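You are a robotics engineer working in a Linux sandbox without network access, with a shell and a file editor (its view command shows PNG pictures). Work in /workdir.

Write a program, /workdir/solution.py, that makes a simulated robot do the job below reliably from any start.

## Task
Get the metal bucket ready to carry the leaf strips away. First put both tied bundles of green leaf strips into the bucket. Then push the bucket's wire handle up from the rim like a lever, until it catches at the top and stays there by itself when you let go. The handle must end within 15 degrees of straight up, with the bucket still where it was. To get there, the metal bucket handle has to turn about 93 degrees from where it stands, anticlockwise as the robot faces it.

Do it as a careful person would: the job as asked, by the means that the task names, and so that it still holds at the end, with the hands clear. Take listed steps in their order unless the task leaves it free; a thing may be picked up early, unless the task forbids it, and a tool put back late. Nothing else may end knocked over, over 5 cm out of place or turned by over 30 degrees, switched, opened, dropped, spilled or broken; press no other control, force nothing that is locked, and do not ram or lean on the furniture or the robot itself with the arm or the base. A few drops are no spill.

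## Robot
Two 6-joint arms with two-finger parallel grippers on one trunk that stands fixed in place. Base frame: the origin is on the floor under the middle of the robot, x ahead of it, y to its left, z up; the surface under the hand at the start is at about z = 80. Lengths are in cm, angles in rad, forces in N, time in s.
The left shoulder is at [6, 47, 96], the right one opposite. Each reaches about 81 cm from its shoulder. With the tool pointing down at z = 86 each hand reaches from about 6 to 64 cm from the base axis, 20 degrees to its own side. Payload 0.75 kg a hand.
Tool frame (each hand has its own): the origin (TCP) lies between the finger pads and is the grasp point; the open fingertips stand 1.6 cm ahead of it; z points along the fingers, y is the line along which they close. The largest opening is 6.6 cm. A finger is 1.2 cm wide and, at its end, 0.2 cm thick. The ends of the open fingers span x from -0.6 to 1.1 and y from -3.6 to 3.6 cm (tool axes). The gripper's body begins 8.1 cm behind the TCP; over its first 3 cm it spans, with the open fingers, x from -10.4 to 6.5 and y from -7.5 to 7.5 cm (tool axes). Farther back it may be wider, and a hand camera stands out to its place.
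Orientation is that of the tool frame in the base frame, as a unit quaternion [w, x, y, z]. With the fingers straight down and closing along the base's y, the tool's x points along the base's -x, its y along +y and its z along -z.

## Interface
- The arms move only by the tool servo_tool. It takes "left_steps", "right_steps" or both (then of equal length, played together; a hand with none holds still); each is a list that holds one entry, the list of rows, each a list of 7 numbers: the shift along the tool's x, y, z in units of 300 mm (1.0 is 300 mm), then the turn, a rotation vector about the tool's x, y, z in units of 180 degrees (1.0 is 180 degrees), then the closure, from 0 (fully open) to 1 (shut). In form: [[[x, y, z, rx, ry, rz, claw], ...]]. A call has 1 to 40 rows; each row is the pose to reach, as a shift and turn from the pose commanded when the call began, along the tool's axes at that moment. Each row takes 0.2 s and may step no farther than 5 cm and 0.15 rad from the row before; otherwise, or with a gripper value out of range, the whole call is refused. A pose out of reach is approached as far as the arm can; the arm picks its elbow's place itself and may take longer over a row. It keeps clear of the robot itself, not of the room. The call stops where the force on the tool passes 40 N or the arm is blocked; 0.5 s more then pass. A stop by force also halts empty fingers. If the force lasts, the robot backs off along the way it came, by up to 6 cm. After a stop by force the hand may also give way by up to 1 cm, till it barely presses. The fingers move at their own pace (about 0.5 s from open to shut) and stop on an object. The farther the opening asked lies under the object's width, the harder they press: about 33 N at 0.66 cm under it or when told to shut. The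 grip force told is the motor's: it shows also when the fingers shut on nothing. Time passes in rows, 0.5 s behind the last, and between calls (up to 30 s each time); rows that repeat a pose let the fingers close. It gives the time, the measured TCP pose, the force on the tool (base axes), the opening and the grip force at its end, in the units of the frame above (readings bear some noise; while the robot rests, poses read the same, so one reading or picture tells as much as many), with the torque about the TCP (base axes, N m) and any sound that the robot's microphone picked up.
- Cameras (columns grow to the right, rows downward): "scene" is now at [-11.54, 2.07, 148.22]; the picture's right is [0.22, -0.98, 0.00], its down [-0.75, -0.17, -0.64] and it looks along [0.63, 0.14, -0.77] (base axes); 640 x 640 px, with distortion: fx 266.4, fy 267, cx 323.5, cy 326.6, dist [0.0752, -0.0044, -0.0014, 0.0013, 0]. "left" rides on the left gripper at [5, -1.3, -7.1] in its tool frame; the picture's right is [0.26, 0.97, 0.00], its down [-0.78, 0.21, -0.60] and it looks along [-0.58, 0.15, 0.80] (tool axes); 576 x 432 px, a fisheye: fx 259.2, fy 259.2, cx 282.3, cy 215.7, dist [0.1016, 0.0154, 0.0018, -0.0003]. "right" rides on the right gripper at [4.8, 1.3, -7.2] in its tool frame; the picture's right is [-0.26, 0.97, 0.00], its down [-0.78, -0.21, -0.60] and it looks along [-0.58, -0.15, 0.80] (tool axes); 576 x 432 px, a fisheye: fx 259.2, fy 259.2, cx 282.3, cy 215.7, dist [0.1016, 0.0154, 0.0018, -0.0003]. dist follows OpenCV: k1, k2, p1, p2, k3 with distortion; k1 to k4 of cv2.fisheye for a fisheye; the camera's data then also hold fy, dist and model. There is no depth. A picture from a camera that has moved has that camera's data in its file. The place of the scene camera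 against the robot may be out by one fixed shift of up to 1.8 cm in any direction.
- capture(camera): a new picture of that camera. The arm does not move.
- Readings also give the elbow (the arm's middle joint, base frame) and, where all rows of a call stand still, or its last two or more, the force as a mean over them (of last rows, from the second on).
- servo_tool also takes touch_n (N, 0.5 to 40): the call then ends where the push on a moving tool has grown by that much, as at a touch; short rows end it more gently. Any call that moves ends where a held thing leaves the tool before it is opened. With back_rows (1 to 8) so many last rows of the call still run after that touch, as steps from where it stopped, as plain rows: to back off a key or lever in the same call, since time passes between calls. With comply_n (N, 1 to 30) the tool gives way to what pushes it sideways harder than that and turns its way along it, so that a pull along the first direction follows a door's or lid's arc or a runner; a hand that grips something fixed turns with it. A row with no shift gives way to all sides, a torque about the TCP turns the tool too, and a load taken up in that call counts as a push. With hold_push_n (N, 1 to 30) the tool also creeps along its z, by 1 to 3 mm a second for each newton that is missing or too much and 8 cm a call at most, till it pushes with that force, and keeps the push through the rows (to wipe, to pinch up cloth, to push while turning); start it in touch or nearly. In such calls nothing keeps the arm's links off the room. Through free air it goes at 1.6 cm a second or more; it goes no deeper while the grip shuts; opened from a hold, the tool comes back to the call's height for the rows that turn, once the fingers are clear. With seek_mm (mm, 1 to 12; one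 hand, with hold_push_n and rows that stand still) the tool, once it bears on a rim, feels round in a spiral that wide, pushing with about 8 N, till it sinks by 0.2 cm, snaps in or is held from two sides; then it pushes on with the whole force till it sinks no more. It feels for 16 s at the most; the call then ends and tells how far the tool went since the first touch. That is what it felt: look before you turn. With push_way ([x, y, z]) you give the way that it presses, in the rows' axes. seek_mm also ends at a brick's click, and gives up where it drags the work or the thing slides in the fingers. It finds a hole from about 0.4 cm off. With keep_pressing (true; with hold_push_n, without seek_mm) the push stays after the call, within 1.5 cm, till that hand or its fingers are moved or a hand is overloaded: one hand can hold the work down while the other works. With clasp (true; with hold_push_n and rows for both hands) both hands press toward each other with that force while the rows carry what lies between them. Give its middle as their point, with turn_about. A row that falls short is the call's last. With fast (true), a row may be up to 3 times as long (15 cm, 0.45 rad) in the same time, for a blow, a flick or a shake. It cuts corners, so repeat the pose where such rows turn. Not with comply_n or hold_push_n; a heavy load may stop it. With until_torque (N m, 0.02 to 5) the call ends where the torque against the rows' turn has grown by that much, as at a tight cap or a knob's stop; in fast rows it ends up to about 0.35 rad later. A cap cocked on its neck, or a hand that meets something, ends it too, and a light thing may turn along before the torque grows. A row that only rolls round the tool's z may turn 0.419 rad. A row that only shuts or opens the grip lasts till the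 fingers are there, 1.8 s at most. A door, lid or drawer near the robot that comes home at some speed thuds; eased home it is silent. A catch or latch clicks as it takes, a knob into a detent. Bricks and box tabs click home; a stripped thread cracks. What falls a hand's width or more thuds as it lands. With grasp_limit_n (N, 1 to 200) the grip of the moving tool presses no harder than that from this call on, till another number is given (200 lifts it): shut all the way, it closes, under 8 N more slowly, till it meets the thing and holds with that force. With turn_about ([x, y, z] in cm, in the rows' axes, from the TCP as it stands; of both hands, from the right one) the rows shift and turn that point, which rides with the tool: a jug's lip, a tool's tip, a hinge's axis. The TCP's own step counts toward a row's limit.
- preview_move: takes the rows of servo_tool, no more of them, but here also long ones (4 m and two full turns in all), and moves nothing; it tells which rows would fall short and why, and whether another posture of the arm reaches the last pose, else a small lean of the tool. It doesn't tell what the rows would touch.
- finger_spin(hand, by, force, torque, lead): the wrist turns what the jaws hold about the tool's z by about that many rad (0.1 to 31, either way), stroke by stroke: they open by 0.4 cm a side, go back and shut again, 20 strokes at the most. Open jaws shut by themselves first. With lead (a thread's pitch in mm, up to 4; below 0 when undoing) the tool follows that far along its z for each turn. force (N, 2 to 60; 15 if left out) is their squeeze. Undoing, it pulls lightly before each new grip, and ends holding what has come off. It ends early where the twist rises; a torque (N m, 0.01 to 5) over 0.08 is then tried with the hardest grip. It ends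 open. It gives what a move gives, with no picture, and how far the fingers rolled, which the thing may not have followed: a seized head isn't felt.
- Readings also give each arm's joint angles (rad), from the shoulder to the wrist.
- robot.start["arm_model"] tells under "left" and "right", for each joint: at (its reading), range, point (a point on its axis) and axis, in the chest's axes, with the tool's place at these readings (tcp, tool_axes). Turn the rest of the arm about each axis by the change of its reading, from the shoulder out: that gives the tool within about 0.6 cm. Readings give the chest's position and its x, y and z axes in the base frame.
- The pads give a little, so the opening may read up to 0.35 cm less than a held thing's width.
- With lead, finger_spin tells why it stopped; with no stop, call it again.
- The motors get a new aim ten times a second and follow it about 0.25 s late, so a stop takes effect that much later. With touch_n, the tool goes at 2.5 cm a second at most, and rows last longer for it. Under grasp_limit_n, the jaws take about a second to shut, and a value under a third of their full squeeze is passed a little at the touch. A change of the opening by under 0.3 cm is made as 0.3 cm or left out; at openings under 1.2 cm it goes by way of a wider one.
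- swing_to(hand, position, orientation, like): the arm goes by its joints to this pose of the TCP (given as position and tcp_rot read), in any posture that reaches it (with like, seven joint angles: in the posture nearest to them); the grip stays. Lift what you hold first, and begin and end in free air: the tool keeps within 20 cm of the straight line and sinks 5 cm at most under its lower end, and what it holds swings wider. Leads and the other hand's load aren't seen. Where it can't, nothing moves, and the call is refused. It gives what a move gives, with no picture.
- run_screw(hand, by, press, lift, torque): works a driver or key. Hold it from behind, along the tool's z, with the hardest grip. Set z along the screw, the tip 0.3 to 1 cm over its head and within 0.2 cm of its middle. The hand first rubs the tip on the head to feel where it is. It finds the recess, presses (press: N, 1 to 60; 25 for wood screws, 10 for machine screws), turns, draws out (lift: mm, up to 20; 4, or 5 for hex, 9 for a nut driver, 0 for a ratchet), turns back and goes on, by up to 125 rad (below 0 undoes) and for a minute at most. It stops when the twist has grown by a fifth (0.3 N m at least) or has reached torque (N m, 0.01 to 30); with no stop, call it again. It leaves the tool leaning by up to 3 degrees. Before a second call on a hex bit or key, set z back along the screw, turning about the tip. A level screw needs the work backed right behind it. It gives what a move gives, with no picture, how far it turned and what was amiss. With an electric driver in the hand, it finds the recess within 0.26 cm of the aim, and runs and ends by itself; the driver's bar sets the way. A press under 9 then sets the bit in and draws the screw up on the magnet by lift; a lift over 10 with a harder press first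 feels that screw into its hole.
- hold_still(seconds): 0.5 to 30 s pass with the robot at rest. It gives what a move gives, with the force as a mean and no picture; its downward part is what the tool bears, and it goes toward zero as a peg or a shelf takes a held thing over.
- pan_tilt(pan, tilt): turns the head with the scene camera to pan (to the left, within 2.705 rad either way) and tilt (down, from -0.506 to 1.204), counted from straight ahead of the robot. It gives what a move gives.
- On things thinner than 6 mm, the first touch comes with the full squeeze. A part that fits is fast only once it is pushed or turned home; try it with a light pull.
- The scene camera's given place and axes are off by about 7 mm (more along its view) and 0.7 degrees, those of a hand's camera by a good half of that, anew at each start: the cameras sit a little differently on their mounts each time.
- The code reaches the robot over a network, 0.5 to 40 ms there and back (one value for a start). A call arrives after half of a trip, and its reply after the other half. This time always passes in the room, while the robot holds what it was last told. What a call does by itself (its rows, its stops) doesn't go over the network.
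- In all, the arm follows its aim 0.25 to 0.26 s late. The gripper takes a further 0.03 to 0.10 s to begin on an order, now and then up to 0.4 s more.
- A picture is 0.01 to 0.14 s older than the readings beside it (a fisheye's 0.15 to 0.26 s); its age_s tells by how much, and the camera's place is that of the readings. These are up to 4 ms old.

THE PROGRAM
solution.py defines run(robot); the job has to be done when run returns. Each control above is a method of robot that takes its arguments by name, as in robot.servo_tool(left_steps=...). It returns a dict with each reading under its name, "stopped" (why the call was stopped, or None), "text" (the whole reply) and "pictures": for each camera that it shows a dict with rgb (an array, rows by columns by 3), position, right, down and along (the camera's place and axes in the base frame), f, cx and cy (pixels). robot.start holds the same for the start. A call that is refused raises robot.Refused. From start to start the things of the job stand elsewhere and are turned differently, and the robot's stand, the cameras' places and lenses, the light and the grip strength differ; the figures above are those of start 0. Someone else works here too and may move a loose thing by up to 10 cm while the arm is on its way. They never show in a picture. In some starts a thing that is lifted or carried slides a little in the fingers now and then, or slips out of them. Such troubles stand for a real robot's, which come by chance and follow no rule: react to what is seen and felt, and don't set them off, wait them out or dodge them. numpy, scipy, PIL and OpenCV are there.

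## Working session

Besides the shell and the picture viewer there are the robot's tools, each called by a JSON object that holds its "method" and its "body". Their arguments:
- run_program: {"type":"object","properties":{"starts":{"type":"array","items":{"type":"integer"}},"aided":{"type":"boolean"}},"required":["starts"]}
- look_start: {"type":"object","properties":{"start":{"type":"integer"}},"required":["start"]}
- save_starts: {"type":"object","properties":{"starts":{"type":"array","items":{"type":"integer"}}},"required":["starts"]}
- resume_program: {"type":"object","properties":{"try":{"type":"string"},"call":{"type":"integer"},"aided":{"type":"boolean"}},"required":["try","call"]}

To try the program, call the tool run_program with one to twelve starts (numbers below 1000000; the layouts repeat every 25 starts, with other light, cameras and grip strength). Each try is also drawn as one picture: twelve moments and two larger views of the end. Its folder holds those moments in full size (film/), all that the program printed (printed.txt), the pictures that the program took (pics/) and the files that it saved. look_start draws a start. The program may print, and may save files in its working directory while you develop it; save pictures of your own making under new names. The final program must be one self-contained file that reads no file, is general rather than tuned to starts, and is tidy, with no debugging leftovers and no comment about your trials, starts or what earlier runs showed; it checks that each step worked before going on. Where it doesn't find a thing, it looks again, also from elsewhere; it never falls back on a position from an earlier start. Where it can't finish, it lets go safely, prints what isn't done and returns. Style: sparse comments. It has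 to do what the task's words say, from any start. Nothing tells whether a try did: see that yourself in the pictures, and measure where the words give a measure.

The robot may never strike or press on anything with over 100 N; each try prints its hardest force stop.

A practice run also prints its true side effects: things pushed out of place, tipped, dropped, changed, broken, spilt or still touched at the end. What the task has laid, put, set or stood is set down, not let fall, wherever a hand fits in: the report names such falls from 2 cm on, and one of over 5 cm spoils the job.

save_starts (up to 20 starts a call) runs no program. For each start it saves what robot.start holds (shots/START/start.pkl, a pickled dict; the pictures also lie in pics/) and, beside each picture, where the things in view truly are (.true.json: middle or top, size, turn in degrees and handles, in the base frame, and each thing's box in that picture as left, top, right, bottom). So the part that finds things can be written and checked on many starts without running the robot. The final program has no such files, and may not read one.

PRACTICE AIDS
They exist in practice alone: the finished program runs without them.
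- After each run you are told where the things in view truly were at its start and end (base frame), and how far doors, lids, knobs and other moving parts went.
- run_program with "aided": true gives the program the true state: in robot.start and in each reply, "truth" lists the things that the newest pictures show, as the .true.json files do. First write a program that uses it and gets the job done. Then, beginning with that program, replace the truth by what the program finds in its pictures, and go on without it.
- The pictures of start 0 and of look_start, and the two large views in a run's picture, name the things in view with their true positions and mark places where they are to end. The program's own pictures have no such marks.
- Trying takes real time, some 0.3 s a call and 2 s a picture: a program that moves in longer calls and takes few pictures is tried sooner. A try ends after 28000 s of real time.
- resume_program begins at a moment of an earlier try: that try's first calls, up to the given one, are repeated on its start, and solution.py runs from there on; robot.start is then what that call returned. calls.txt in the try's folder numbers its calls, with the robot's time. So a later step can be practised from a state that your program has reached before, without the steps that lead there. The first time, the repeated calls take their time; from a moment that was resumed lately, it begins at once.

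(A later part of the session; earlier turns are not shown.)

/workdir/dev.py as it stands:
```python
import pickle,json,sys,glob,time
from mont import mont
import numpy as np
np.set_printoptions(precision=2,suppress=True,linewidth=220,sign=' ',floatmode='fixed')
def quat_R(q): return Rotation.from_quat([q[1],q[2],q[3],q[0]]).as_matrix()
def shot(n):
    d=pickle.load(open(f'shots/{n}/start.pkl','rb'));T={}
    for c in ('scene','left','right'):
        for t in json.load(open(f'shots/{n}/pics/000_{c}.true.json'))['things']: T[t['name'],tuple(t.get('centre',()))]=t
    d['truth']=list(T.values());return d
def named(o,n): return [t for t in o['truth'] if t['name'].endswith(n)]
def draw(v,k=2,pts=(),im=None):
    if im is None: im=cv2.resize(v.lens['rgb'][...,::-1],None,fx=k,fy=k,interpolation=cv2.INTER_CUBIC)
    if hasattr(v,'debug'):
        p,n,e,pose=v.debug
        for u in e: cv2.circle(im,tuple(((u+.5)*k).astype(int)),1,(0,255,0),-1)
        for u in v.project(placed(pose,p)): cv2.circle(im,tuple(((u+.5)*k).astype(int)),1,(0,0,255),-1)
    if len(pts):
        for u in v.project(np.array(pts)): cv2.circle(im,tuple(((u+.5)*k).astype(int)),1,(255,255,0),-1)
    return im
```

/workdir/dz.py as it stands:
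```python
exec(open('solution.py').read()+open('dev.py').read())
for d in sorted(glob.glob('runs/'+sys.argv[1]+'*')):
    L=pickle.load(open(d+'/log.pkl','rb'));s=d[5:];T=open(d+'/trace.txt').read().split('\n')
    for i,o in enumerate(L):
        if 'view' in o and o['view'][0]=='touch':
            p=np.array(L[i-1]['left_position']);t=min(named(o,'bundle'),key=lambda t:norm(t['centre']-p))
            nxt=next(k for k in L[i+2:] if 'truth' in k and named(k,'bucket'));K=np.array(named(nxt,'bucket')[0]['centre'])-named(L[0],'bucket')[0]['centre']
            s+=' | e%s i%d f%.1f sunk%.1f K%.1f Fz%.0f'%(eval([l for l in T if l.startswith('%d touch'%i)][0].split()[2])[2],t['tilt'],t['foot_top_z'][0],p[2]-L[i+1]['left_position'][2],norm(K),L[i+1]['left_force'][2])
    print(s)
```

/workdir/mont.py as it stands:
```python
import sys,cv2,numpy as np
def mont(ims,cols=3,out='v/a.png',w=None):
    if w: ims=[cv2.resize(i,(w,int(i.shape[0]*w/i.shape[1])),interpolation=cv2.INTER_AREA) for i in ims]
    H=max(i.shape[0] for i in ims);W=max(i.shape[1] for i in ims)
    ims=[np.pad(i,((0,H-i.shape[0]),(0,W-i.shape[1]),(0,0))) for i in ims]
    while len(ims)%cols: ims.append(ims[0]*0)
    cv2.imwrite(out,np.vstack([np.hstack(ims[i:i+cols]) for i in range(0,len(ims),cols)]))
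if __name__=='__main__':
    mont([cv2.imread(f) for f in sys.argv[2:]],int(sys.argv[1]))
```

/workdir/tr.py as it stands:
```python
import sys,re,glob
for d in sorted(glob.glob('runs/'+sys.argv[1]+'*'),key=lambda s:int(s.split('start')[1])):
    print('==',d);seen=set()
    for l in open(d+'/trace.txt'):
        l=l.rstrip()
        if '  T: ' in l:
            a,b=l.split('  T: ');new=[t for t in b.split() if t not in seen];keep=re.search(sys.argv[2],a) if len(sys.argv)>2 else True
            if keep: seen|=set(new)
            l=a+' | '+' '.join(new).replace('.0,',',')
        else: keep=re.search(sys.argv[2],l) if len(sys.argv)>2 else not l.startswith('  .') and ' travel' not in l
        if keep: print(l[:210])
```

```bash
cd /workdir && python dz.py 016; python tr.py 016_start22 | cut -c1-170; python tr.py 016_start4 '.' | grep -B3 -A3 '!!' | cut -c1-200
```

```text
016_start10 | e0.27 i73 f81.3 sunk3.1 K0.0 Fz-0 | e1.4 i62 f82.8 sunk2.2 K0.0 Fz2
016_start22 | e0.05 i61 f81.2 sunk3.2 K0.0 Fz5 | e-0.13 i64 f80.5 sunk3.3 K0.0 Fz4
016_start4 | e-0.04 i73 f80.9 sunk2.9 K0.0 Fz-4 | e1.49 i67 f82.7 sunk1.6 K0.0 Fz0
016_start5 | e-0.07 i64 f80.7 sunk3.2 K0.0 Fz2 | e-0.21 i65 f80.8 sunk3.3 K0.0 Fz-1
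016_start6 | e0.19 i54 f81.5 sunk4.5 K0.0 Fz3 | e-0.01 i62 f80.7 sunk3.2 K0.0 Fz6
016_start8 | e-0.05 i65 f81.1 sunk3.4 K0.0 Fz5 | e-0.82 i54 f81.3 sunk3.2 K0.0 Fz5
== runs/016_start22
0 left mount [0.38,0.1,-0.26] 0.91
0 right mount [0.73,0.49,0.56] 0.97
1 scene [35.28,-2.36,1.07] [0.86,0.91]
1 bundles [30.5,42.0,-75.0] [46.0,28.0,-90.0]
3 left align [0.38,-1.27,0.4] [-0.08,-2.23,-0.15] 0.82 | b[31.5,42.6,81.3,104,0,80.0] K[36,-2,93,0,0,80.0] b[47.2,28.5,81.3,-90,0,80.0] H93.0
3 holds [1.98,2.25,2.59,2.86,3.16,1.92,2.25,2.49,2.75,3.06] [0.56,0.38,0.21,0.1,0.0,1.06,0.83,0.7,0.59,0.48]
3 grasp 0.26 [30.5,42.0] -75.0 6.0 30.0 0.0 0.0
5 measure [30.68,41.62] [-71.31,-0.13,-0.05] [0.03,0.02] 0.98 | 
7 measure [30.92,41.57] [-70.83,-0.16,-0.08] [0.03,0.01] 0.93 | 
9 measure [31.07,41.76] [-70.46,-0.11,-0.02] [0.07,0.02] 0.83 | 
12 hold [6.12,0.86,30.0] [6.14,0.71,31.46] 3.16 | b[31.5,42.8,88.4,105,2,87.0]
12 way in 2.6 [5.0,32.5]
14 hold [6.14,0.71,31.46] [6.14,0.7,30.57] 3.16 | b[33,28.4,109.2,100,46,102.5]
16 hold [6.14,0.7,30.57] [6.25,0.68,33.69] 3.16 | b[35.2,14.7,118.7,64,73,110.6]
18 hold [6.25,0.68,33.69] [6.14,0.73,32.26] 3.16 | b[37.2,-1.9,119,23,87,111.0]
19 scene [35.29,-2.36,0.99] [0.82,0.86]
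21 hold [6.14,0.73,32.26] [6.18,0.72,31.03] 3.16 | b[37.2,-2.1,108.9,46,75,100.8]
23 hold [6.18,0.72,31.03] [6.2,0.75,30.95] 3.16 | b[38.3,-3.1,98.3,66,63,90.5]
25 hold [6.2,0.75,30.95] [6.24,0.68,32.77] 3.16 | b[38.3,-3.7,90.6,67,61,82.9]
27 touch [0.08,-0.06,0.05] | b[38.2,-3.6,88.9,68,61,81.2]
31 scene [35.26,-2.36,1.08] [0.86,0.91]
31 bundles [46.0,28.0,-90.0]
31 grasp 6.23 [46.0,28.0] -90.0 0.0 15.0 10.0 [-4.95,4.95,0.0]
33 measure [46.97,27.51] [-87.16,0.03,-0.07] [-0.23,0.02] 0.99 | 
41 shove | b[41.9,36.3,81.3,-91,0,80.0]
44 PRINT Setback: a bundle was not where it had been
46 scene [35.26,-2.37,1.08] [0.86,0.91]
46 bundles [40.5,36.0,-90.0]
46 grasp 0.43 [40.5,36.0] 90.0 6.0 35.0 -5.0 0.0
48 measure [43.29,34.68] [-89.26,-0.51,-0.26] [0.14,0.06] 0.93 | 
48 grasp 1.31 [43.29,34.68] 90.74 6.0 35.0 -10.0 0.0
50 measure [43.3,34.67] [-88.66,-1.1,-0.06] [0.5,0.05] 0.86 | 
52 measure [43.45,34.91] [91.74,-0.21,-0.09] [0.17,0.08] 1.0 | 
54 measure [43.79,35.15] [92.57,-0.22,-0.1] [0.24,0.08] 1.0 | 
58 hold [5.88,2.14,35.0] [5.96,1.97,30.31] 3.16 | b[41.2,36.3,87.4,-90,12,85.7]
58 way in 2.86 [4.0,30.0]
60 hold [5.96,1.97,30.31] [5.99,1.73,30.16] 3.16 | b[38.9,25.7,114.2,-126,56,108.7]
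62 hold [5.99,1.73,30.16] [6.02,1.62,30.07] 3.16 | b[35.3,-3.1,82.2,75,90,80.4] b[35.6,10,120.7,-144,71,113.7]
64 hold [6.02,1.62,30.07] [6.03,1.64,31.12] 3.16 | b[33.4,-4.1,118.7,-143,88,110.5]
65 scene [35.31,-2.37,0.97] [0.79,0.88]
67 hold [6.03,1.64,31.12] [6.14,1.48,32.39] 3.16 | b[33.5,-4.2,108.5,-177,76,100.2]
69 hold [6.14,1.48,32.39] [6.15,1.44,32.79] 3.16 | b[34.2,-5.4,98.1,162,64,90.1]
71 hold [6.15,1.44,32.79] [6.16,1.45,33.01] 3.16 | b[34.5,-5.4,90.4,162,65,82.4]
73 touch [0.29,0.18,-0.13] | b[36,-3.3,82.2,79,90,80.4] b[34.5,-5.1,88.4,160,64,80.5]
77 scene [35.26,-2.37,1.07] [0.84,0.91]
77 bundles
79 inside 64.5 [10.51,12.75] 0.95 | b[36.3,-3.3,82.2,80,90,80.4] b[34.1,-4.6,85.2,168,25,80.6]
81 scene [35.24,-2.36,1.08] [0.84,0.91]
81 handle [0.08,65.0,16.0,0.16,0.0]
83 right align [-0.84,-0.35,0.6] [0.3,-1.11,1.02] 0.79 | 
91 tip | b[36.1,-3.1,82.2,79,90,80.4] K[35.9,-1.8,93,-1,0,80.0] b[34,-4.3,85.1,167,26,80.5] H74.1
96 top | b[36.2,-3.1,82.2,79,90,80.4] H4.2
100 scene [35.14,-2.13,1.09] [0.83,0.93]
100 handle [0.26,4.5,0.0,0.01,0.02]
100 PRINT Done: both bundles are in the bucket and its handle stands upright.
  . 32 t53.4 l goal [44.8,-7.6,95.4] err [0.09,-0.01,-0.04] q [0.1,0.4,-0.7,-0.1,0.5,0.1] lead [-1.9,-0.1] F [-19.6,29.5,-5.7]
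33 touch [0.09,-0.01,-0.04] | b[45,-8.1,89.1,-110,73,80.9]
  . 34 t55.8 l goal [44.5,-7.2,92.4] err [0.07,-0.09,0.01] q [-0.0,0.4,-0.7,0.1,0.3,-0.3] lead [-1.9,-0.1] F [-19.8,30.0,-4.3]
35 !! stopped in row 3 (left hand): the force on the tool passed its limit at 40 N (the readings are from after the stop); the commanded pose is now the measured one
  . 36 t63.4 l goal [40.9,-1.8,125.1] err [-0.13,-0.09,-0.13] q [-0.2,-0.1,0.3,-0.0,-0.3,0.5] lead [-1.9,-0.1] F [14.7,-23.4,13.4]
36 left travel 1.0 lack 0.0 gap 14.48
  . 37 t69.1 l goal [31.3,49.3,116.0] err [-0.24,-0.07,0.07] q [1.1,-0.9,0.6,-1.6,-0.5,0.6] lead [-1.8,-0.1] F [0.2,-2.0,6.6]
```

View /workdir/runs/016_start8/film.png

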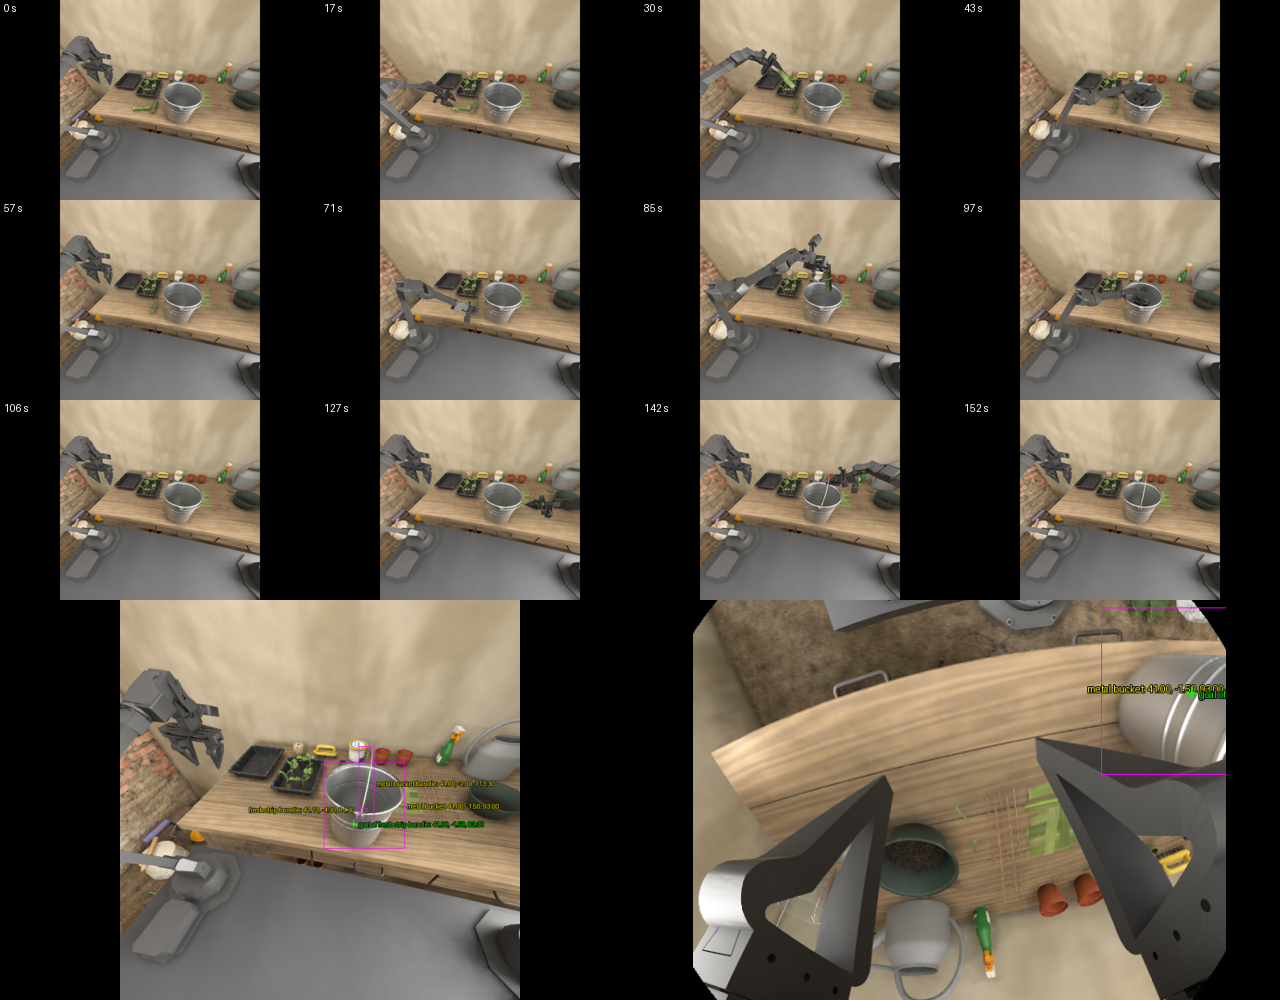

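{"method": "run_program", "body": {"starts": [111,113,114,115,117,118,119,121,123,124], "aided": true}}

```text
start 111: the program ran to its end; ended at 156 s after 90 calls; force stops 0; side effects: fresh strip bundle was let fall 3 cm into its place; picture: runs/017_start111/film.png
truly, at the start (base frame, cm): fresh strip bundle middle [50.5, 42.3, 81.3], turned 93.0 degrees; metal bucket middle [46.0, 3.0, 93.0], turned 0.0 degrees; fresh strip bundle middle [42.2, 25.4, 81.3], turned 44.0 degrees; metal bucket handle middle [46.0, -6.3, 103.5], turned to 93.0 degrees (shut 93.0, open -93.0)
truly, at the end (base frame, cm): fresh strip bundle middle [45.8, 1.1, 82.2], turned -164.0 degrees; metal bucket middle [46.1, 3.2, 93.0], turned 0.0 degrees; fresh strip bundle middle [44.4, 4.4, 84.5], turned -35.0 degrees; metal bucket handle middle [46.1, 3.3, 113.3], turned to -0.9 degrees (shut 93.0, open -93.0)
truly, parts that move: metal bucket handle turns from 93 (shut) to -93 (open) degrees: 93 at the start, -0.9 to 93 on the way, -0.9 at the end; left bench drawer slides from 0 (shut) to 320 (open) mm: 0 at the start, 0 to 0 on the way, 0 at the end; part of a fresh leaf strip turns from 0 (shut) to 45 (open) degrees: -0 at the start, -0 to -0 on the way, -0 at the end; part of a fresh leaf strip turns from 0 (shut) to 45 (open) degrees: -0 at the start, -0 to -0 on the way, -0 at the end; part of a fresh leaf strip turns from 0 (shut) to 45 (open) degrees: -0 at the start, -0 to -0 on the way, -0 at the end; part of a fresh leaf strip turns from 0 (shut) to 45 (open) degrees: 0 at the start, 0 to 0 on the way, 0 at the end; part of a fresh leaf strip turns from 0 (shut) to 45 (open) degrees: 0 at the start, 0 to 0 on the way, 0 at the end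; middle bench drawer slides from 0 (shut) to 320 (open) mm: 0 at the start, 0 to 0 on the way, 0 at the end
Done: both bundles are in the bucket and its handle stands upright.

start 113: the program ran to its end; ended at 200 s after 109 calls; force stops 1, the hardest at 45 N; side effects: none; picture: runs/017_start113/film.png
truly, at the start (base frame, cm): fresh strip bundle middle [38.6, 41.1, 81.3], turned -87.0 degrees; metal bucket middle [41.0, -2.0, 93.0], turned 0.0 degrees; fresh strip bundle middle [35.8, 16.8, 81.3], turned 173.0 degrees; metal bucket handle middle [41.0, -11.3, 103.5], turned to 93.0 degrees (shut 93.0, open -93.0)
truly, at the end (base frame, cm): fresh strip bundle middle [41.4, -3.4, 82.2], turned 79.0 degrees; metal bucket middle [41.0, -1.8, 93.0], turned 0.0 degrees; fresh strip bundle middle [41.4, -4.7, 85.3], turned 168.0 degrees; metal bucket handle middle [41.0, -2.4, 113.3], turned to 3.7 degrees (shut 93.0, open -93.0)
truly, parts that move: metal bucket handle turns from 93 (shut) to -93 (open) degrees: 93 at the start, 3.7 to 93 on the way, 3.7 at the end; left bench drawer slides from 0 (shut) to 320 (open) mm: 0 at the start, 0 to 0 on the way, 0 at the end; part of a fresh leaf strip turns from 0 (shut) to 45 (open) degrees: -0 at the start, -0 to -0 on the way, -0 at the end; part of a fresh leaf strip turns from 0 (shut) to 45 (open) degrees: -0 at the start, -0 to -0 on the way, -0 at the end; part of a fresh leaf strip turns from 0 (shut) to 45 (open) degrees: 0 at the start, 0 to 0 on the way, 0 at the end; part of a fresh leaf strip turns from 0 (shut) to 45 (open) degrees: 0 at the start, 0 to 0 on the way, 0 at the end; part of a fresh leaf strip turns from 0 (shut) to 45 (open) degrees: 0 at the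 start, 0 to 0 on the way, 0 at the end; part of a fresh leaf strip turns from 0 (shut) to 45 (open) degrees: -0 at the start, -0 to -0 on the way, -0 at the end
Setback: stopped in row 1 (left hand): the force on the tool passed its limit at 45 N (the readings are from after the stop); the commanded pose is now the measured one
Done: both bundles are in the bucket and its handle stands upright.

start 114: the program ran to its end; ended at 180 s after 98 calls; force stops 0; side effects: none; picture: runs/017_start114/film.png
truly, at the start (base frame, cm): fresh strip bundle middle [38.8, 31.1, 81.3], turned 174.0 degrees; metal bucket middle [41.0, -12.0, 93.0], turned 0.0 degrees; fresh strip bundle middle [42.9, 12.6, 81.3], turned -174.0 degrees; metal bucket handle middle [41.0, -21.3, 103.5], turned to 93.0 degrees (shut 93.0, open -93.0); part of a fresh leaf strip middle [57.2, -42.3, 80.4], turned to -3.8 degrees (shut 0.0, open 45.0)
truly, at the end (base frame, cm): fresh strip bundle middle [41.2, -10.1, 81.7], turned -31.0 degrees; metal bucket middle [41.1, -11.9, 93.0], turned 0.0 degrees; fresh strip bundle middle [40.7, -16.5, 82.2], turned -6.0 degrees; metal bucket handle middle [41.1, -11.9, 113.3], turned to 0.4 degrees (shut 93.0, open -93.0); part of a fresh leaf strip middle [57.2, -42.3, 80.4], turned to -3.8 degrees (shut 0.0, open 45.0)
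truly, parts that move: metal bucket handle turns from 93 (shut) to -93 (open) degrees: 93 at the start, 0.4 to 93 on the way, 0.4 at the end; part of a fresh leaf strip turns from 0 (shut) to 45 (open) degrees: -3.8 at the start, -3.8 to -3.8 on the way, -3.8 at the end; left bench drawer slides from 0 (shut) to 320 (open) mm: 0 at the start, 0 to 0 on the way, 0 at the end; part of a fresh leaf strip turns from 0 (shut) to 45 (open) degrees: 0 at the start, 0 to 0 on the way, 0 at the end; middle bench drawer slides from 0 (shut) to 320 (open) mm: 0 at the start, 0 to 0 on the way, 0 at the end; part of a fresh leaf strip turns from 0 (shut) to 45 (open) degrees: -0 at the start, -0 to -0 on the way, -0 at the end; part of a fresh leaf strip turns from 0 (shut) to 45 (open) degrees: -3.2 at the start, -3.2 to -3.2 on the way, -3.2 at the end; part of a fresh leaf strip turns from 0 (shut) to 45 (open) degrees: 0 at the start, 0 to 0 on the way, 0 at the end
Done: both bundles are in the bucket and its handle stands upright.

start 115: the program ran to its end; ended at 151 s after 80 calls; force stops 0; side effects: fresh strip bundle was let fall 4 cm into its place; picture: runs/017_start115/film.png
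truly, at the start (base frame, cm): fresh strip bundle middle [37.3, 29.0, 81.3], turned 10.0 degrees; metal bucket middle [41.0, -2.0, 93.0], turned 0.0 degrees; fresh strip bundle middle [40.4, 17.6, 81.3], turned 12.0 degrees; metal bucket handle middle [41.0, -11.3, 103.5], turned to 93.0 degrees (shut 93.0, open -93.0)
truly, at the end (base frame, cm): fresh strip bundle middle [44.2, -2.1, 81.7], turned 87.0 degrees; metal bucket middle [41.0, -1.4, 93.0], turned -1.0 degrees; fresh strip bundle middle [40.5, -3.5, 83.8], turned -161.0 degrees; metal bucket handle middle [41.0, -1.7, 113.3], turned to 1.5 degrees (shut 93.0, open -93.0)
truly, parts that move: metal bucket handle turns from 93 (shut) to -93 (open) degrees: 93 at the start, 1.5 to 93 on the way, 1.5 at the end; left bench drawer slides from 0 (shut) to 320 (open) mm: 0 at the start, 0 to 0 on the way, 0 at the end; middle bench drawer slides from 0 (shut) to 320 (open) mm: 0 at the start, 0 to 0 on the way, 0 at the end; part of a fresh leaf strip turns from 0 (shut) to 45 (open) degrees: -0 at the start, -0 to -0 on the way, -0 at the end; part of a fresh leaf strip turns from 0 (shut) to 45 (open) degrees: -0 at the start, -0 to -0 on the way, -0 at the end; part of a fresh leaf strip turns from 0 (shut) to 45 (open) degrees: 0 at the start, 0 to 0 on the way, 0 at the end; part of a fresh leaf strip turns from 0 (shut) to 45 (open) degrees: 0 at the start, 0 to 0 on the way, 0 at the end; part of a fresh leaf strip turns from 0 (shut) to 45 (open) degrees: 0 at the start, 0 to 0 on the way, 0 at the end
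Done: both bundles are in the bucket and its handle stands upright.

start 117: the program ran to its end; ended at 173 s after 99 calls; force stops 0; side effects: none; picture: runs/017_start117/film.png
truly, at the start (base frame, cm): fresh strip bundle middle [43.0, 39.9, 81.3], turned 113.0 degrees; metal bucket middle [36.0, 3.0, 93.0], turned 0.0 degrees; fresh strip bundle middle [38.4, 24.7, 81.3], turned -152.0 degrees; metal bucket handle middle [36.0, -6.3, 103.5], turned to 93.0 degrees (shut 93.0, open -93.0); leaf trimming middle [54.0, -43.5, 80.2], turned 25.0 degrees; cabbage seedling middle [58.8, 42.8, 86.5], turned 0.0 degrees
truly, at the end (base frame, cm): fresh strip bundle middle [38.6, 1.9, 81.7], turned -111.0 degrees; metal bucket middle [35.9, 3.3, 93.0], turned -1.0 degrees; fresh strip bundle middle [34.8, 1.9, 83.9], turned -177.0 degrees; metal bucket handle middle [35.9, 3.4, 113.3], turned to -0.4 degrees (shut 93.0, open -93.0); leaf trimming middle [54.0, -43.5, 80.2], turned 25.0 degrees; cabbage seedling middle [58.8, 42.8, 86.5], turned 0.0 degrees
truly, parts that move: metal bucket handle turns from 93 (shut) to -93 (open) degrees: 93 at the start, -0.4 to 93 on the way, -0.4 at the end; left bench drawer slides from 0 (shut) to 320 (open) mm: 0 at the start, 0 to 0 on the way, 0 at the end; part of a fresh leaf strip turns from 0 (shut) to 45 (open) degrees: 3.8 at the start, 3.8 to 3.8 on the way, 3.8 at the end; part of a fresh leaf strip turns from 0 (shut) to 45 (open) degrees: 3.7 at the start, 3.7 to 3.7 on the way, 3.7 at the end; part of a fresh leaf strip turns from 0 (shut) to 45 (open) degrees: 3.2 at the start, 3.2 to 3.2 on the way, 3.2 at the end; part of a fresh leaf strip turns from 0 (shut) to 45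 (open) degrees: -0 at the start, -0 to -0 on the way, -0 at the end; part of a fresh leaf strip turns from 0 (shut) to 45 (open) degrees: -0 at the start, -0 to -0 on the way, -0 at the end; part of a fresh leaf strip turns from 0 (shut) to 45 (open) degrees: 0 at the start, 0 to 0 on the way, 0 at the end
Done: both bundles are in the bucket and its handle stands upright.

start 118: the program ran to its end; ended at 155 s after 82 calls; force stops 0; side effects: none; picture: runs/017_start118/film.png
truly, at the start (base frame, cm): fresh strip bundle middle [41.4, 35.4, 81.3], turned -62.0 degrees; metal bucket middle [41.0, -2.0, 93.0], turned 0.0 degrees; fresh strip bundle middle [45.8, 19.3, 81.3], turned 166.0 degrees; metal bucket handle middle [41.0, -11.3, 103.5], turned to 93.0 degrees (shut 93.0, open -93.0)
truly, at the end (base frame, cm): fresh strip bundle middle [43.5, -3.2, 81.7], turned 73.0 degrees; metal bucket middle [41.1, -1.7, 93.0], turned 0.0 degrees; fresh strip bundle middle [39.4, -3.0, 83.8], turned 5.0 degrees; metal bucket handle middle [41.1, -0.7, 113.2], turned to -6.0 degrees (shut 93.0, open -93.0)
truly, parts that move: metal bucket handle turns from 93 (shut) to -93 (open) degrees: 93 at the start, -6 to 93 on the way, -6 at the end; left bench drawer slides from 0 (shut) to 320 (open) mm: 0 at the start, 0 to 0 on the way, 0 at the end; part of a fresh leaf strip turns from 0 (shut) to 45 (open) degrees: -0 at the start, -0 to -0 on the way, -0 at the end; part of a fresh leaf strip turns from 0 (shut) to 45 (open) degrees: 0 at the start, 0 to 0 on the way, 0 at the end; part of a fresh leaf strip turns from 0 (shut) to 45 (open) degrees: 0 at the start, 0 to 0 on the way, 0 at the end; part of a fresh leaf strip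 turns from 0 (shut) to 45 (open) degrees: 0 at the start, 0 to 0 on the way, 0 at the end; part of a fresh leaf strip turns from 0 (shut) to 45 (open) degrees: -0 at the start, -0 to -0 on the way, -0 at the end; part of a fresh leaf strip turns from 0 (shut) to 45 (open) degrees: -3.2 at the start, -3.2 to -3.2 on the way, -3.2 at the end
Done: both bundles are in the bucket and its handle stands upright.

start 119: the program ran to its end; ended at 153 s after 83 calls; force stops 0; side effects: none; picture: runs/017_start119/film.png
truly, at the start (base frame, cm): fresh strip bundle middle [42.8, 41.3, 81.3], turned -54.0 degrees; metal bucket middle [36.0, 3.0, 93.0], turned 0.0 degrees; fresh strip bundle middle [29.9, 28.5, 81.3], turned -80.0 degrees; metal bucket handle middle [36.0, -6.3, 103.5], turned to 93.0 degrees (shut 93.0, open -93.0); leaf trimming middle [54.0, -43.5, 80.2], turned 25.0 degrees; cabbage seedling middle [58.8, 42.8, 86.5], turned 0.0 degrees
truly, at the end (base frame, cm): fresh strip bundle middle [37.4, 2.0, 81.7], turned 77.0 degrees; metal bucket middle [36.0, 3.2, 93.0], turned 0.0 degrees; fresh strip bundle middle [34.9, 0.2, 84.3], turned -180.0 degrees; metal bucket handle middle [36.0, 2.9, 113.3], turned to 1.6 degrees (shut 93.0, open -93.0); leaf trimming middle [54.0, -43.5, 80.2], turned 25.0 degrees; cabbage seedling middle [58.8, 42.8, 86.5], turned 0.0 degrees
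truly, parts that move: metal bucket handle turns from 93 (shut) to -93 (open) degrees: 93 at the start, 1.6 to 93 on the way, 1.6 at the end; left bench drawer slides from 0 (shut) to 320 (open) mm: 0 at the start, 0 to 0 on the way, 0 at the end; part of a fresh leaf strip turns from 0 (shut) to 45 (open) degrees: 3.2 at the start, 3.2 to 3.2 on the way, 3.2 at the end; part of a fresh leaf strip turns from 0 (shut) to 45 (open) degrees: -0 at the start, -0 to -0 on the way, -0 at the end; part of a fresh leaf strip turns from 0 (shut) to 45 (open) degrees: -0 at the start, -0 to -0 on the way, -0 at the end; part of a fresh leaf strip turns from 0 (shut) to 45 (open) degrees: 0 at the start, 0 to 0 on the way, 0 at the end; part of a fresh leaf strip turns from 0 (shut) to 45 (open) degrees: 0 at the start, 0 to 0 on the way, 0 at the end; part of a fresh leaf strip turns from 0 (shut) to 45 (open) degrees: 0 at the start, 0 to 0 on the way, 0 at the end
Done: both bundles are in the bucket and its handle stands upright.

start 121: the program ran to its end; ended at 164 s after 89 calls; force stops 0; side effects: none; picture: runs/017_start121/film.png
truly, at the start (base frame, cm): fresh strip bundle middle [35.7, 37.1, 81.3], turned -53.0 degrees; metal bucket middle [41.0, -2.0, 93.0], turned 0.0 degrees; fresh strip bundle middle [39.4, 22.1, 81.3], turned 28.0 degrees; metal bucket handle middle [41.0, -11.3, 103.5], turned to 93.0 degrees (shut 93.0, open -93.0)
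truly, at the end (base frame, cm): fresh strip bundle middle [42.4, -3.4, 81.7], turned 61.0 degrees; metal bucket middle [40.9, -1.8, 93.0], turned -1.0 degrees; fresh strip bundle middle [39.0, -2.6, 83.9], turned -179.0 degrees; metal bucket handle middle [40.9, -1.8, 113.3], turned to 0.1 degrees (shut 93.0, open -93.0)
truly, parts that move: metal bucket handle turns from 93 (shut) to -93 (open) degrees: 93 at the start, 0.1 to 93 on the way, 0.1 at the end; part of a fresh leaf strip turns from 0 (shut) to 45 (open) degrees: 3.8 at the start, -0 to 3.8 on the way, -0 at the end; left bench drawer slides from 0 (shut) to 320 (open) mm: 0 at the start, 0 to 0 on the way, 0 at the end; part of a fresh leaf strip turns from 0 (shut) to 45 (open) degrees: 3.8 at the start, 3.8 to 3.8 on the way, 3.8 at the end; part of a fresh leaf strip turns from 0 (shut) to 45 (open) degrees: -0 at the start, -0 to -0 on the way, -0 at the end; part of a fresh leaf strip turns from 0 (shut) to 45 (open) degrees: 0 at the start, 0 to 0 on the way, 0 at the end; part of a fresh leaf strip turns from 0 (shut) to 45 (open) degrees: 0 at the start, 0 to 0 on the way, 0 at the end; part of a fresh leaf strip turns from 0 (shut) to 45 (open) degrees: 0 at the start, 0 to 0 on the way, 0 at the end
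Done: both bundles are in the bucket and its handle stands upright.

start 123: the program ran to its end; ended at 154 s after 82 calls; force stops 0; side effects: none; picture: runs/017_start123/film.png
truly, at the start (base frame, cm): fresh strip bundle middle [31.4, 33.6, 81.3], turned 64.0 degrees; metal bucket middle [36.0, -2.0, 93.0], turned 0.0 degrees; fresh strip bundle middle [33.0, 18.9, 81.3], turned -176.0 degrees; metal bucket handle middle [36.0, -11.3, 103.5], turned to 93.0 degrees (shut 93.0, open -93.0); leaf trimming middle [54.0, -48.5, 80.2], turned 25.0 degrees; part of a fresh leaf strip middle [52.2, -32.3, 80.4], turned to -3.8 degrees (shut 0.0, open 45.0); cabbage seedling middle [58.8, 37.8, 86.5], turned 0.0 degrees; part of a fresh leaf strip middle [52.1, -30.9, 80.2], turned to -3.8 degrees (shut 0.0, open 45.0)
truly, at the end (base frame, cm): fresh strip bundle middle [37.8, -2.8, 81.7], turned -102.0 degrees; metal bucket middle [35.9, -1.6, 93.0], turned 0.0 degrees; fresh strip bundle middle [33.9, -3.3, 83.8], turned -19.0 degrees; metal bucket handle middle [35.9, -2.2, 113.3], turned to 3.9 degrees (shut 93.0, open -93.0); leaf trimming middle [54.0, -48.5, 80.2], turned 25.0 degrees; part of a fresh leaf strip middle [52.2, -32.3, 80.4], turned to -3.8 degrees (shut 0.0, open 45.0)
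truly, parts that move: metal bucket handle turns from 93 (shut) to -93 (open) degrees: 93 at the start, 3.9 to 93 on the way, 3.9 at the end; part of a fresh leaf strip turns from 0 (shut) to 45 (open) degrees: -3.8 at the start, -3.8 to -3.8 on the way, -3.8 at the end; part of a fresh leaf strip turns from 0 (shut) to 45 (open) degrees: -3.8 at the start, -3.8 to -3.8 on the way, -3.8 at the end; left bench drawer slides from 0 (shut) to 320 (open) mm: 0 at the start, 0 to 0 on the way, 0 at the end; part of a fresh leaf strip turns from 0 (shut) to 45 (open) degrees: 0 at the start, 0 to 0 on the way, 0 at the end; part of a fresh leaf strip turns from 0 (shut) to 45 (open) degrees: 0 at the start, 0 to 0 on the way, 0 at the end; part of a fresh leaf strip turns from 0 (shut) to 45 (open) degrees: 0 at the start, 0 to 0 on the way, 0 at the end; part of a fresh leaf strip turns from 0 (shut) to 45 (open) degrees: -3.2 at the start, -3.2 to -3.2 on the way, -3.2 at the end
Done: both bundles are in the bucket and its handle stands upright.

start 124: the program ran to its end; ended at 156 s after 84 calls; force stops 0; side effects: none; picture: runs/017_start124/film.png
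truly, at the start (base frame, cm): fresh strip bundle middle [40.0, 47.2, 81.3], turned -102.0 degrees; metal bucket middle [46.0, 3.0, 93.0], turned 0.0 degrees; fresh strip bundle middle [40.3, 29.0, 81.3], turned 168.0 degrees; metal bucket handle middle [46.0, -6.3, 103.5], turned to 93.0 degrees (shut 93.0, open -93.0)
truly, at the end (base frame, cm): fresh strip bundle middle [48.2, 2.7, 81.7], turned 100.0 degrees; metal bucket middle [46.3, 3.5, 93.0], turned 0.0 degrees; fresh strip bundle middle [46.0, -0.1, 84.1], turned 9.0 degrees; metal bucket handle middle [46.3, 4.1, 113.3], turned to -3.3 degrees (shut 93.0, open -93.0)
truly, parts that move: metal bucket handle turns from 93 (shut) to -93 (open) degrees: 93 at the start, -3.3 to 93 on the way, -3.3 at the end; left bench drawer slides from 0 (shut) to 320 (open) mm: 0 at the start, 0 to 0 on the way, 0 at the end; part of a fresh leaf strip turns from 0 (shut) to 45 (open) degrees: -0 at the start, -0 to -0 on the way, -0 at the end; part of a fresh leaf strip turns from 0 (shut) to 45 (open) degrees: -0 at the start, -0 to -0 on the way, -0 at the end; part of a fresh leaf strip turns from 0 (shut) to 45 (open) degrees: 0 at the start, 0 to 0 on the way, 0 at the end; part of a fresh leaf strip turns from 0 (shut) to 45 (open) degrees: 0 at the start, 0 to 0 on the way, 0 at the end; part of a fresh leaf strip turns from 0 (shut) to 45 (open) degrees: 0 at the start, 0 to 0 on the way, 0 at the end; part of a fresh leaf strip turns from 0 (shut) to 45 (open) degrees: 0 at the start, 0 to 0 on the way, 0 at the end
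Done: both bundles are in the bucket and its handle stands upright.
```

```bash
cd /workdir && python dz.py 017; for s in 111 115; do python tr.py 017_start$s '.' | grep -B5 -A2 ' touch' | cut -c1-190; done
```

```text
017_start111 | e0.01 i90 f80.9 sunk2.1 K0.0 Fz-1 | e-0.55 i39 f83.4 sunk3.7 K0.0 Fz6
017_start113 | e0.23 i67 f81.1 sunk3.0 K0.0 Fz4 | e0.08 i4 f80.0 sunk0.6 K0.0 Fz16 | e-0.03 i64 f80.8 sunk3.1 K0.0 Fz5
017_start114 | e0.11 i1 f80.9 sunk1.0 K0.0 Fz7 | e-0.06 i86 f80.4 sunk2.6 K0.0 Fz5 | e-0.5 i74 f80.4 sunk2.8 K0.0 Fz-0
017_start115 | e0.02 i55 f81.3 sunk3.9 K0.0 Fz-2 | e0.03 i65 f81.3 sunk2.9 K0.0 Fz3
017_start117 | e0.01 i57 f81.1 sunk3.4 K0.0 Fz4 | e-0.02 i5 f80.5 sunk1.0 K0.0 Fz6 | e0.08 i62 f80.9 sunk3.4 K0.0 Fz6
017_start118 | e0.07 i70 f81.1 sunk3.0 K0.0 Fz-0 | e0.0 i63 f81.3 sunk2.9 K0.0 Fz3
017_start119 | e-0.05 i56 f81.3 sunk3.3 K0.0 Fz6 | e-0.15 i63 f80.4 sunk3.1 K0.0 Fz7
017_start121 | e0.17 i68 f81.2 sunk3.1 K0.0 Fz2 | e-0.34 i62 f81.0 sunk3.4 K0.0 Fz3
017_start123 | e0.05 i58 f80.8 sunk3.6 K0.0 Fz7 | e-0.17 i58 f80.6 sunk3.5 K0.0 Fz6
017_start124 | e-0.68 i56 f80.7 sunk3.5 K0.0 Fz4 | e0.01 i52 f81.5 sunk3.8 K0.0 Fz-2
  . 27 t44.9 l goal [46.2,2.9,105.7] err [-0.06,-0.09,0.31] q [-0.1,-0.2,-0.1,0.1,-0.2,-0.2] lead [-1.6,-0.0] F [-12.4,13.7,-6.1]
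28 hold [7.06,0.41,65.07] [7.03,0.37,65.58] 3.19 | b[47.9,2.4,99.3,178,96,91.0]
  . 29 t47.3 l goal [47.2,1.8,97.6] err [0.14,-0.06,-0.44] q [0.1,0.6,-0.2,-0.1,-0.1,0.0] lead [-1.6,0.2] F [4.3,-4.0,5.9]
30 hold [7.03,0.37,65.58] [7.03,0.2,66.66] 3.19 | b[48.7,1.8,90.3,-166,90,82.1]
  . 31 t48.8 l goal [47.4,1.7,95.9] err [-0.11,0.13,0.01] q [0.1,-0.8,1.6,-0.3,-1.3,0.1] lead [-1.6,-0.3] F [4.7,-4.0,6.5]
32 touch [-0.11,0.13,0.01] | b[48.6,1.8,89.1,-165,90,80.9]
  . 33 t51.0 l goal [47.6,1.4,93.2] err [0.31,-0.3,0.65] q [0.1,-0.2,-0.6,-0.3,-0.6,0.1] lead [-1.6,-0.3] F [-11.6,11.2,-1.3]
  . 34 t55.4 l goal [42.8,6.7,125.6] err [0.14,-0.04,0.16] q [0.1,0.1,-0.3,-0.1,-0.3,0.4] lead [-1.6,-0.3] F [4.6,-2.6,-3.2]
--
  . 57 t91.0 l goal [47.9,1.1,104.4] err [0.19,0.19,0.03] q [0.1,0.1,-0.4,0.4,0.5,-0.0] lead [-1.3,-0.2] F [10.7,-11.5,6.7]
58 hold [5.86,1.26,32.0] [5.87,1.24,32.9] 3.19 | b[45.7,0.3,98.7,-1,68,90.6]
  . 59 t93.3 l goal [48.6,0.4,95.8] err [0.25,-0.05,1.57] q [0.1,-1.2,-0.2,-0.1,-0.5,0.1] lead [-1.4,-0.2] F [-11.9,13.9,4.5]
60 hold [5.87,1.24,32.9] [5.93,1.14,34.71] 3.19 | b[45.9,1.4,82.1,-169,90,80.3] b[46.2,-0.4,91.7,-6,65,83.8]
  . 61 t95.3 l goal [48.6,0.3,94.3] err [0.14,0.2,-0.55] q [0.2,0.2,0.7,0.1,-0.8,-0.2] lead [-1.4,0.6] F [4.4,-2.5,7.5]
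62 touch [0.14,0.2,-0.55] | b[45.4,2,82.4,-168,105,80.4] b[44.8,1,89.5,-20,39,83.4]
  . 63 t97.7 l goal [48.5,0.4,90.8] err [0.02,0.17,-0.8] q [0.1,0.5,0.6,-0.1,-0.6,0.1] lead [-1.4,0.6] F [3.8,-3.6,5.9]
  . 64 t102.4 l goal [45.1,4.1,125.7] err [0.08,-0.41,-1.01] q [-0.2,0.6,0.6,-0.1,-0.3,0.3] lead [-1.4,0.6] F [1.0,-1.8,-5.7]
  . 22 t40.0 l goal [44.6,-4.7,104.4] err [0.08,0.04,0.16] q [0.1,-0.1,-0.1,0.0,-0.0,0.7] lead [-1.4,0.1] F [-11.4,17.4,-4.8]
23 hold [5.88,1.45,28.86] [5.89,1.48,26.48] 3.17 | b[45,-3,99,74,66,91.1]
  . 24 t42.4 l goal [44.9,-5.1,95.8] err [-0.1,-0.06,-0.24] q [-0.0,0.5,-0.7,-0.3,0.8,-0.3] lead [-1.4,0.1] F [-14.5,21.0,-4.2]
25 hold [5.89,1.48,26.48] [5.84,1.52,27.78] 3.17 | b[44.6,-2.9,90.3,85,58,82.7]
  . 26 t44.0 l goal [44.7,-4.8,94.0] err [0.08,-0.0,0.02] q [0.0,0.1,-0.2,0.2,0.1,-0.0] lead [-1.4,-0.3] F [-12.9,18.4,-2.6]
27 touch [0.08,-0.0,0.02] | b[44.5,-2.3,88.8,86,55,81.3]
  . 28 t46.8 l goal [44.1,-4.0,90.1] err [0.01,-0.05,0.01] q [-0.1,-0.1,0.2,0.3,-0.4,-0.1] lead [-1.4,-0.3] F [-15.1,20.7,-1.7]
  . 29 t51.5 l goal [41.6,-0.5,125.7] err [0.1,-0.26,-0.68] q [-0.1,0.4,0.6,0.0,-0.5,0.1] lead [-1.4,-0.3] F [-7.3,10.9,-11.3]
--
  . 48 t88.5 l goal [44.0,-3.8,104.7] err [0.12,-0.0,-0.13] q [0.2,0.3,-0.4,-0.3,0.3,-0.4] lead [-1.7,0.2] F [2.3,-3.0,6.0]
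49 hold [5.87,1.84,39.61] [5.82,1.86,39.58] 3.22 | b[41.9,-5.4,98.9,-171,74,90.7]
  . 50 t90.9 l goal [44.3,-4.3,96.5] err [0.08,0.08,0.17] q [0.1,-0.1,-0.1,0.1,0.2,0.8] lead [-1.7,-0.0] F [-15.0,20.3,-5.1]
51 hold [5.82,1.86,39.58] [5.83,1.95,38.82] 3.22 | b[41.8,-5,91,175,67,83.0]
  . 52 t92.3 l goal [44.3,-4.3,94.8] err [0.12,0.03,0.03] q [0.1,-0.1,0.1,-0.0,-0.3,-0.1] lead [-1.7,0.1] F [-14.7,20.1,-4.3]
53 touch [0.12,0.03,0.03] | b[41.7,-5,89.2,174,65,81.3]
  . 54 t94.7 l goal [44.3,-4.2,91.5] err [0.19,-0.08,0.44] q [0.2,-0.1,-0.4,-0.3,0.0,0.2] lead [-1.7,0.1] F [-5.8,10.2,2.8]
  . 55 t99.2 l goal [40.4,1.1,125.5] err [-0.07,-0.35,-0.11] q [-0.2,0.4,-0.2,-0.2,-0.3,0.2] lead [-1.7,0.1] F [2.3,-1.9,-6.2]
```

```bash
cd /workdir && python tr.py 017_start113 '.' | grep -B22 -A6 '!!' | cut -c1-190; cat > /tmp/q.py <<'E'
exec(open('solution.py').read()+open('dev.py').read())
L=pickle.load(open('runs/017_start121/log.pkl','rb'));seen=set()
for i,o in enumerate(L):
    for t in o.get('truth',[]):
        if 'leaf' in t['name']:
            k=(t['name'],str(t.get('centre')),t.get('now'))
            if k not in seen: seen.add(k);print(i,k)
E
python /tmp/q.py; python tr.py 017_start121 'grasp|bundles'
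```

```text
  . 21 t40.6 l goal [41.3,-1.6,115.0] err [-0.01,0.16,-0.22] q [-0.1,-0.1,0.3,0.8,0.3,0.2] lead [-1.4,-0.3] F [-11.4,15.0,-10.0]
22 hold [6.25,1.06,37.11] [6.22,1.01,36.53] 3.17 | b[43,-1.2,108.9,38,84,100.8]
  . 23 t43.1 l goal [42.8,-3.7,104.7] err [0.12,0.14,-0.11] q [0.2,-0.0,0.2,-0.1,-0.0,0.5] lead [-1.4,-0.2] F [-13.6,17.1,-6.9]
24 hold [6.22,1.01,36.53] [6.25,1.04,36.06] 3.17 | b[44.1,-2.6,98.6,59,75,90.4]
  . 25 t45.5 l goal [43.1,-4.1,96.2] err [0.23,0.07,-0.05] q [0.1,0.2,-0.2,0.2,-0.0,-0.4] lead [-1.4,-0.2] F [-14.9,20.4,-4.3]
26 hold [6.25,1.04,36.06] [6.26,0.89,37.3] 3.17 | b[44,-2.5,90.2,73,68,82.2]
  . 27 t47.0 l goal [43.2,-4.2,94.8] err [0.24,-0.06,0.23] q [0.1,-0.0,-0.2,0.1,-0.3,0.0] lead [-1.4,-0.3] F [-6.8,9.2,0.9]
28 touch [0.24,-0.06,0.23] | b[44.2,-2.8,89.1,73,67,81.1]
  . 29 t49.4 l goal [43.4,-4.5,91.5] err [0.15,-0.37,0.58] q [-0.1,-0.1,-0.5,0.0,-0.6,0.1] lead [-1.4,-0.3] F [-0.4,-0.1,3.8]
  . 30 t54.0 l goal [40.4,-0.3,125.9] err [0.23,-0.4,-0.82] q [-0.0,0.9,-0.1,-0.1,-0.0,-0.3] lead [-1.4,-0.3] F [11.5,-14.8,10.0]
30 left travel 1.0 lack 0.0 gap 14.12
  . 31 t59.3 l goal [29.9,47.2,116.5] err [-0.22,-0.32,0.21] q [-0.2,-0.8,0.2,-0.7,-0.3,0.0] lead [-2.1,-0.3] F [0.2,-1.2,4.1]
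32 scene [41.05,-1.25,0.12] [0.77,0.88]
32 bundles [35.0,18.0,-7.5]
32 grasp 1.88 [35.0,18.0] 172.5 6.0 20.0 0.0 0.0
32 left travel 1.0 lack 0.0 gap 5.12
  . 33 t67.9 l goal [29.1,18.8,89.1] err [0.18,0.07,-0.07] q [0.1,0.2,0.0,0.7,-0.1,-0.7] lead [-2.1,0.3] F [1.8,-1.2,6.4]
34 measure [36.07,18.07] [-7.05,-0.0,-0.01] [0.02,0.02] 0.95 | 
  . 35 t69.9 l goal [30.1,18.8,85.6] err [0.17,0.04,0.06] q [0.1,-0.0,-0.0,0.6,-0.1,-0.6] lead [-2.1,0.1] F [0.6,-2.4,6.7]
36 measure [36.24,17.99] [173.99,-0.05,0.06] [0.05,0.03] 0.89 | 
  . 37 t71.7 l goal [30.3,18.6,82.2] err [0.04,0.08,0.37] q [0.1,-0.7,0.2,-0.2,0.2,-0.1] lead [-2.1,0.1] F [-2.3,-1.6,15.8]
38 measure [36.44,17.8] [174.1,-0.1,0.05] [0.19,0.06] 0.86 | 
39 !! stopped in row 1 (left hand): the force on the tool passed its limit at 45 N (the readings are from after the stop); the commanded pose is now the measured one
  . 40 t74.8 l goal [30.3,18.8,89.2] err [-0.1,0.17,0.43] q [0.0,-0.9,0.2,-0.3,0.5,0.3] lead [-2.1,0.7] F [-1.2,1.1,-11.3]
40 PRINT Setback: stopped in row 1 (left hand): the force on the tool passed its limit at 45 N (the readings are from after the stop); the commanded pose is now the measured one
41 hold [6.19,1.22,20.0] [6.35,0.9,16.92] 3.2 | b[36,17.2,88.6,173,2,87.2]
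41 way in 1.07 [4.5,30.0]
41 set down 1.49 [40.05,34.75,220.0]
41 left travel 1.0 lack 0.0 gap 4.48
5 ('part of a fresh leaf strip', '[56.4, -16.9, 80.4]', 3.8)
27 ('part of a fresh leaf strip', '[56.6, -21.1, 80.1]', -0.0)
27 ('fresh leaf strip', '[56.8, -23.9, 80.1]', None)
27 ('part of a fresh leaf strip', '[56.8, -25.3, 80.1]', 0.0)
29 ('part of a fresh leaf strip', '[56.9, -26.7, 80.1]', 0.0)
29 ('part of a fresh leaf strip', '[57.0, -28.1, 80.1]', 0.0)
29 ('part of a fresh leaf strip', '[61.2, -26.3, 80.1]', -0.0)
29 ('part of a fresh leaf strip', '[57.1, -29.5, 80.1]', -3.2)
29 ('part of a fresh leaf strip', '[61.2, -27.7, 80.1]', 0.0)
29 ('part of a fresh leaf strip', '[57.1, -30.9, 80.2]', -3.8)
29 ('part of a fresh leaf strip', '[63.5, -26.7, 80.2]', -0.0)
71 ('part of a fresh leaf strip', '[57.2, -32.3, 80.4]', -3.8)
71 ('part of a fresh leaf strip', '[61.1, -29.1, 80.1]', 0.0)
72 ('part of a fresh leaf strip', '[56.7, -22.5, 80.1]', -0.0)
72 ('part of a fresh leaf strip', '[56.5, -19.7, 80.1]', 3.2)
72 ('part of a fresh leaf strip', '[56.5, -18.3, 80.2]', 3.7)
74 ('part of a fresh leaf strip', '[61.3, -17.9, 80.3]', 2.5)
75 ('part of a fresh leaf strip', '[61.3, -19.3, 80.2]', 2.5)
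81 ('part of a fresh leaf strip', '[61.3, -20.7, 80.1]', 1.9)
82 ('part of a fresh leaf strip', '[61.3, -22.1, 80.1]', -0.0)
== runs/017_start121
4 bundles [36.0,34.5,-52.5] [40.0,20.0,30.0]
6 grasp 0.54 [36.0,34.5] 127.5 6.0 35.0 0.0 0.0
8 grasp 0.38 [40.83,34.01] 127.75 6.0 35.0 0.0 0.0
10 grasp 0.38 [43.48,33.69] 127.92 6.0 35.0 0.0 0.0
38 bundles [40.0,20.0,30.0]
38 grasp 1.41 [40.0,20.0] 210.0 6.0 35.0 5.0 0.0
66 bundles
89 PRINT Done: both bundles are in the bucket and its handle stands upright.
```

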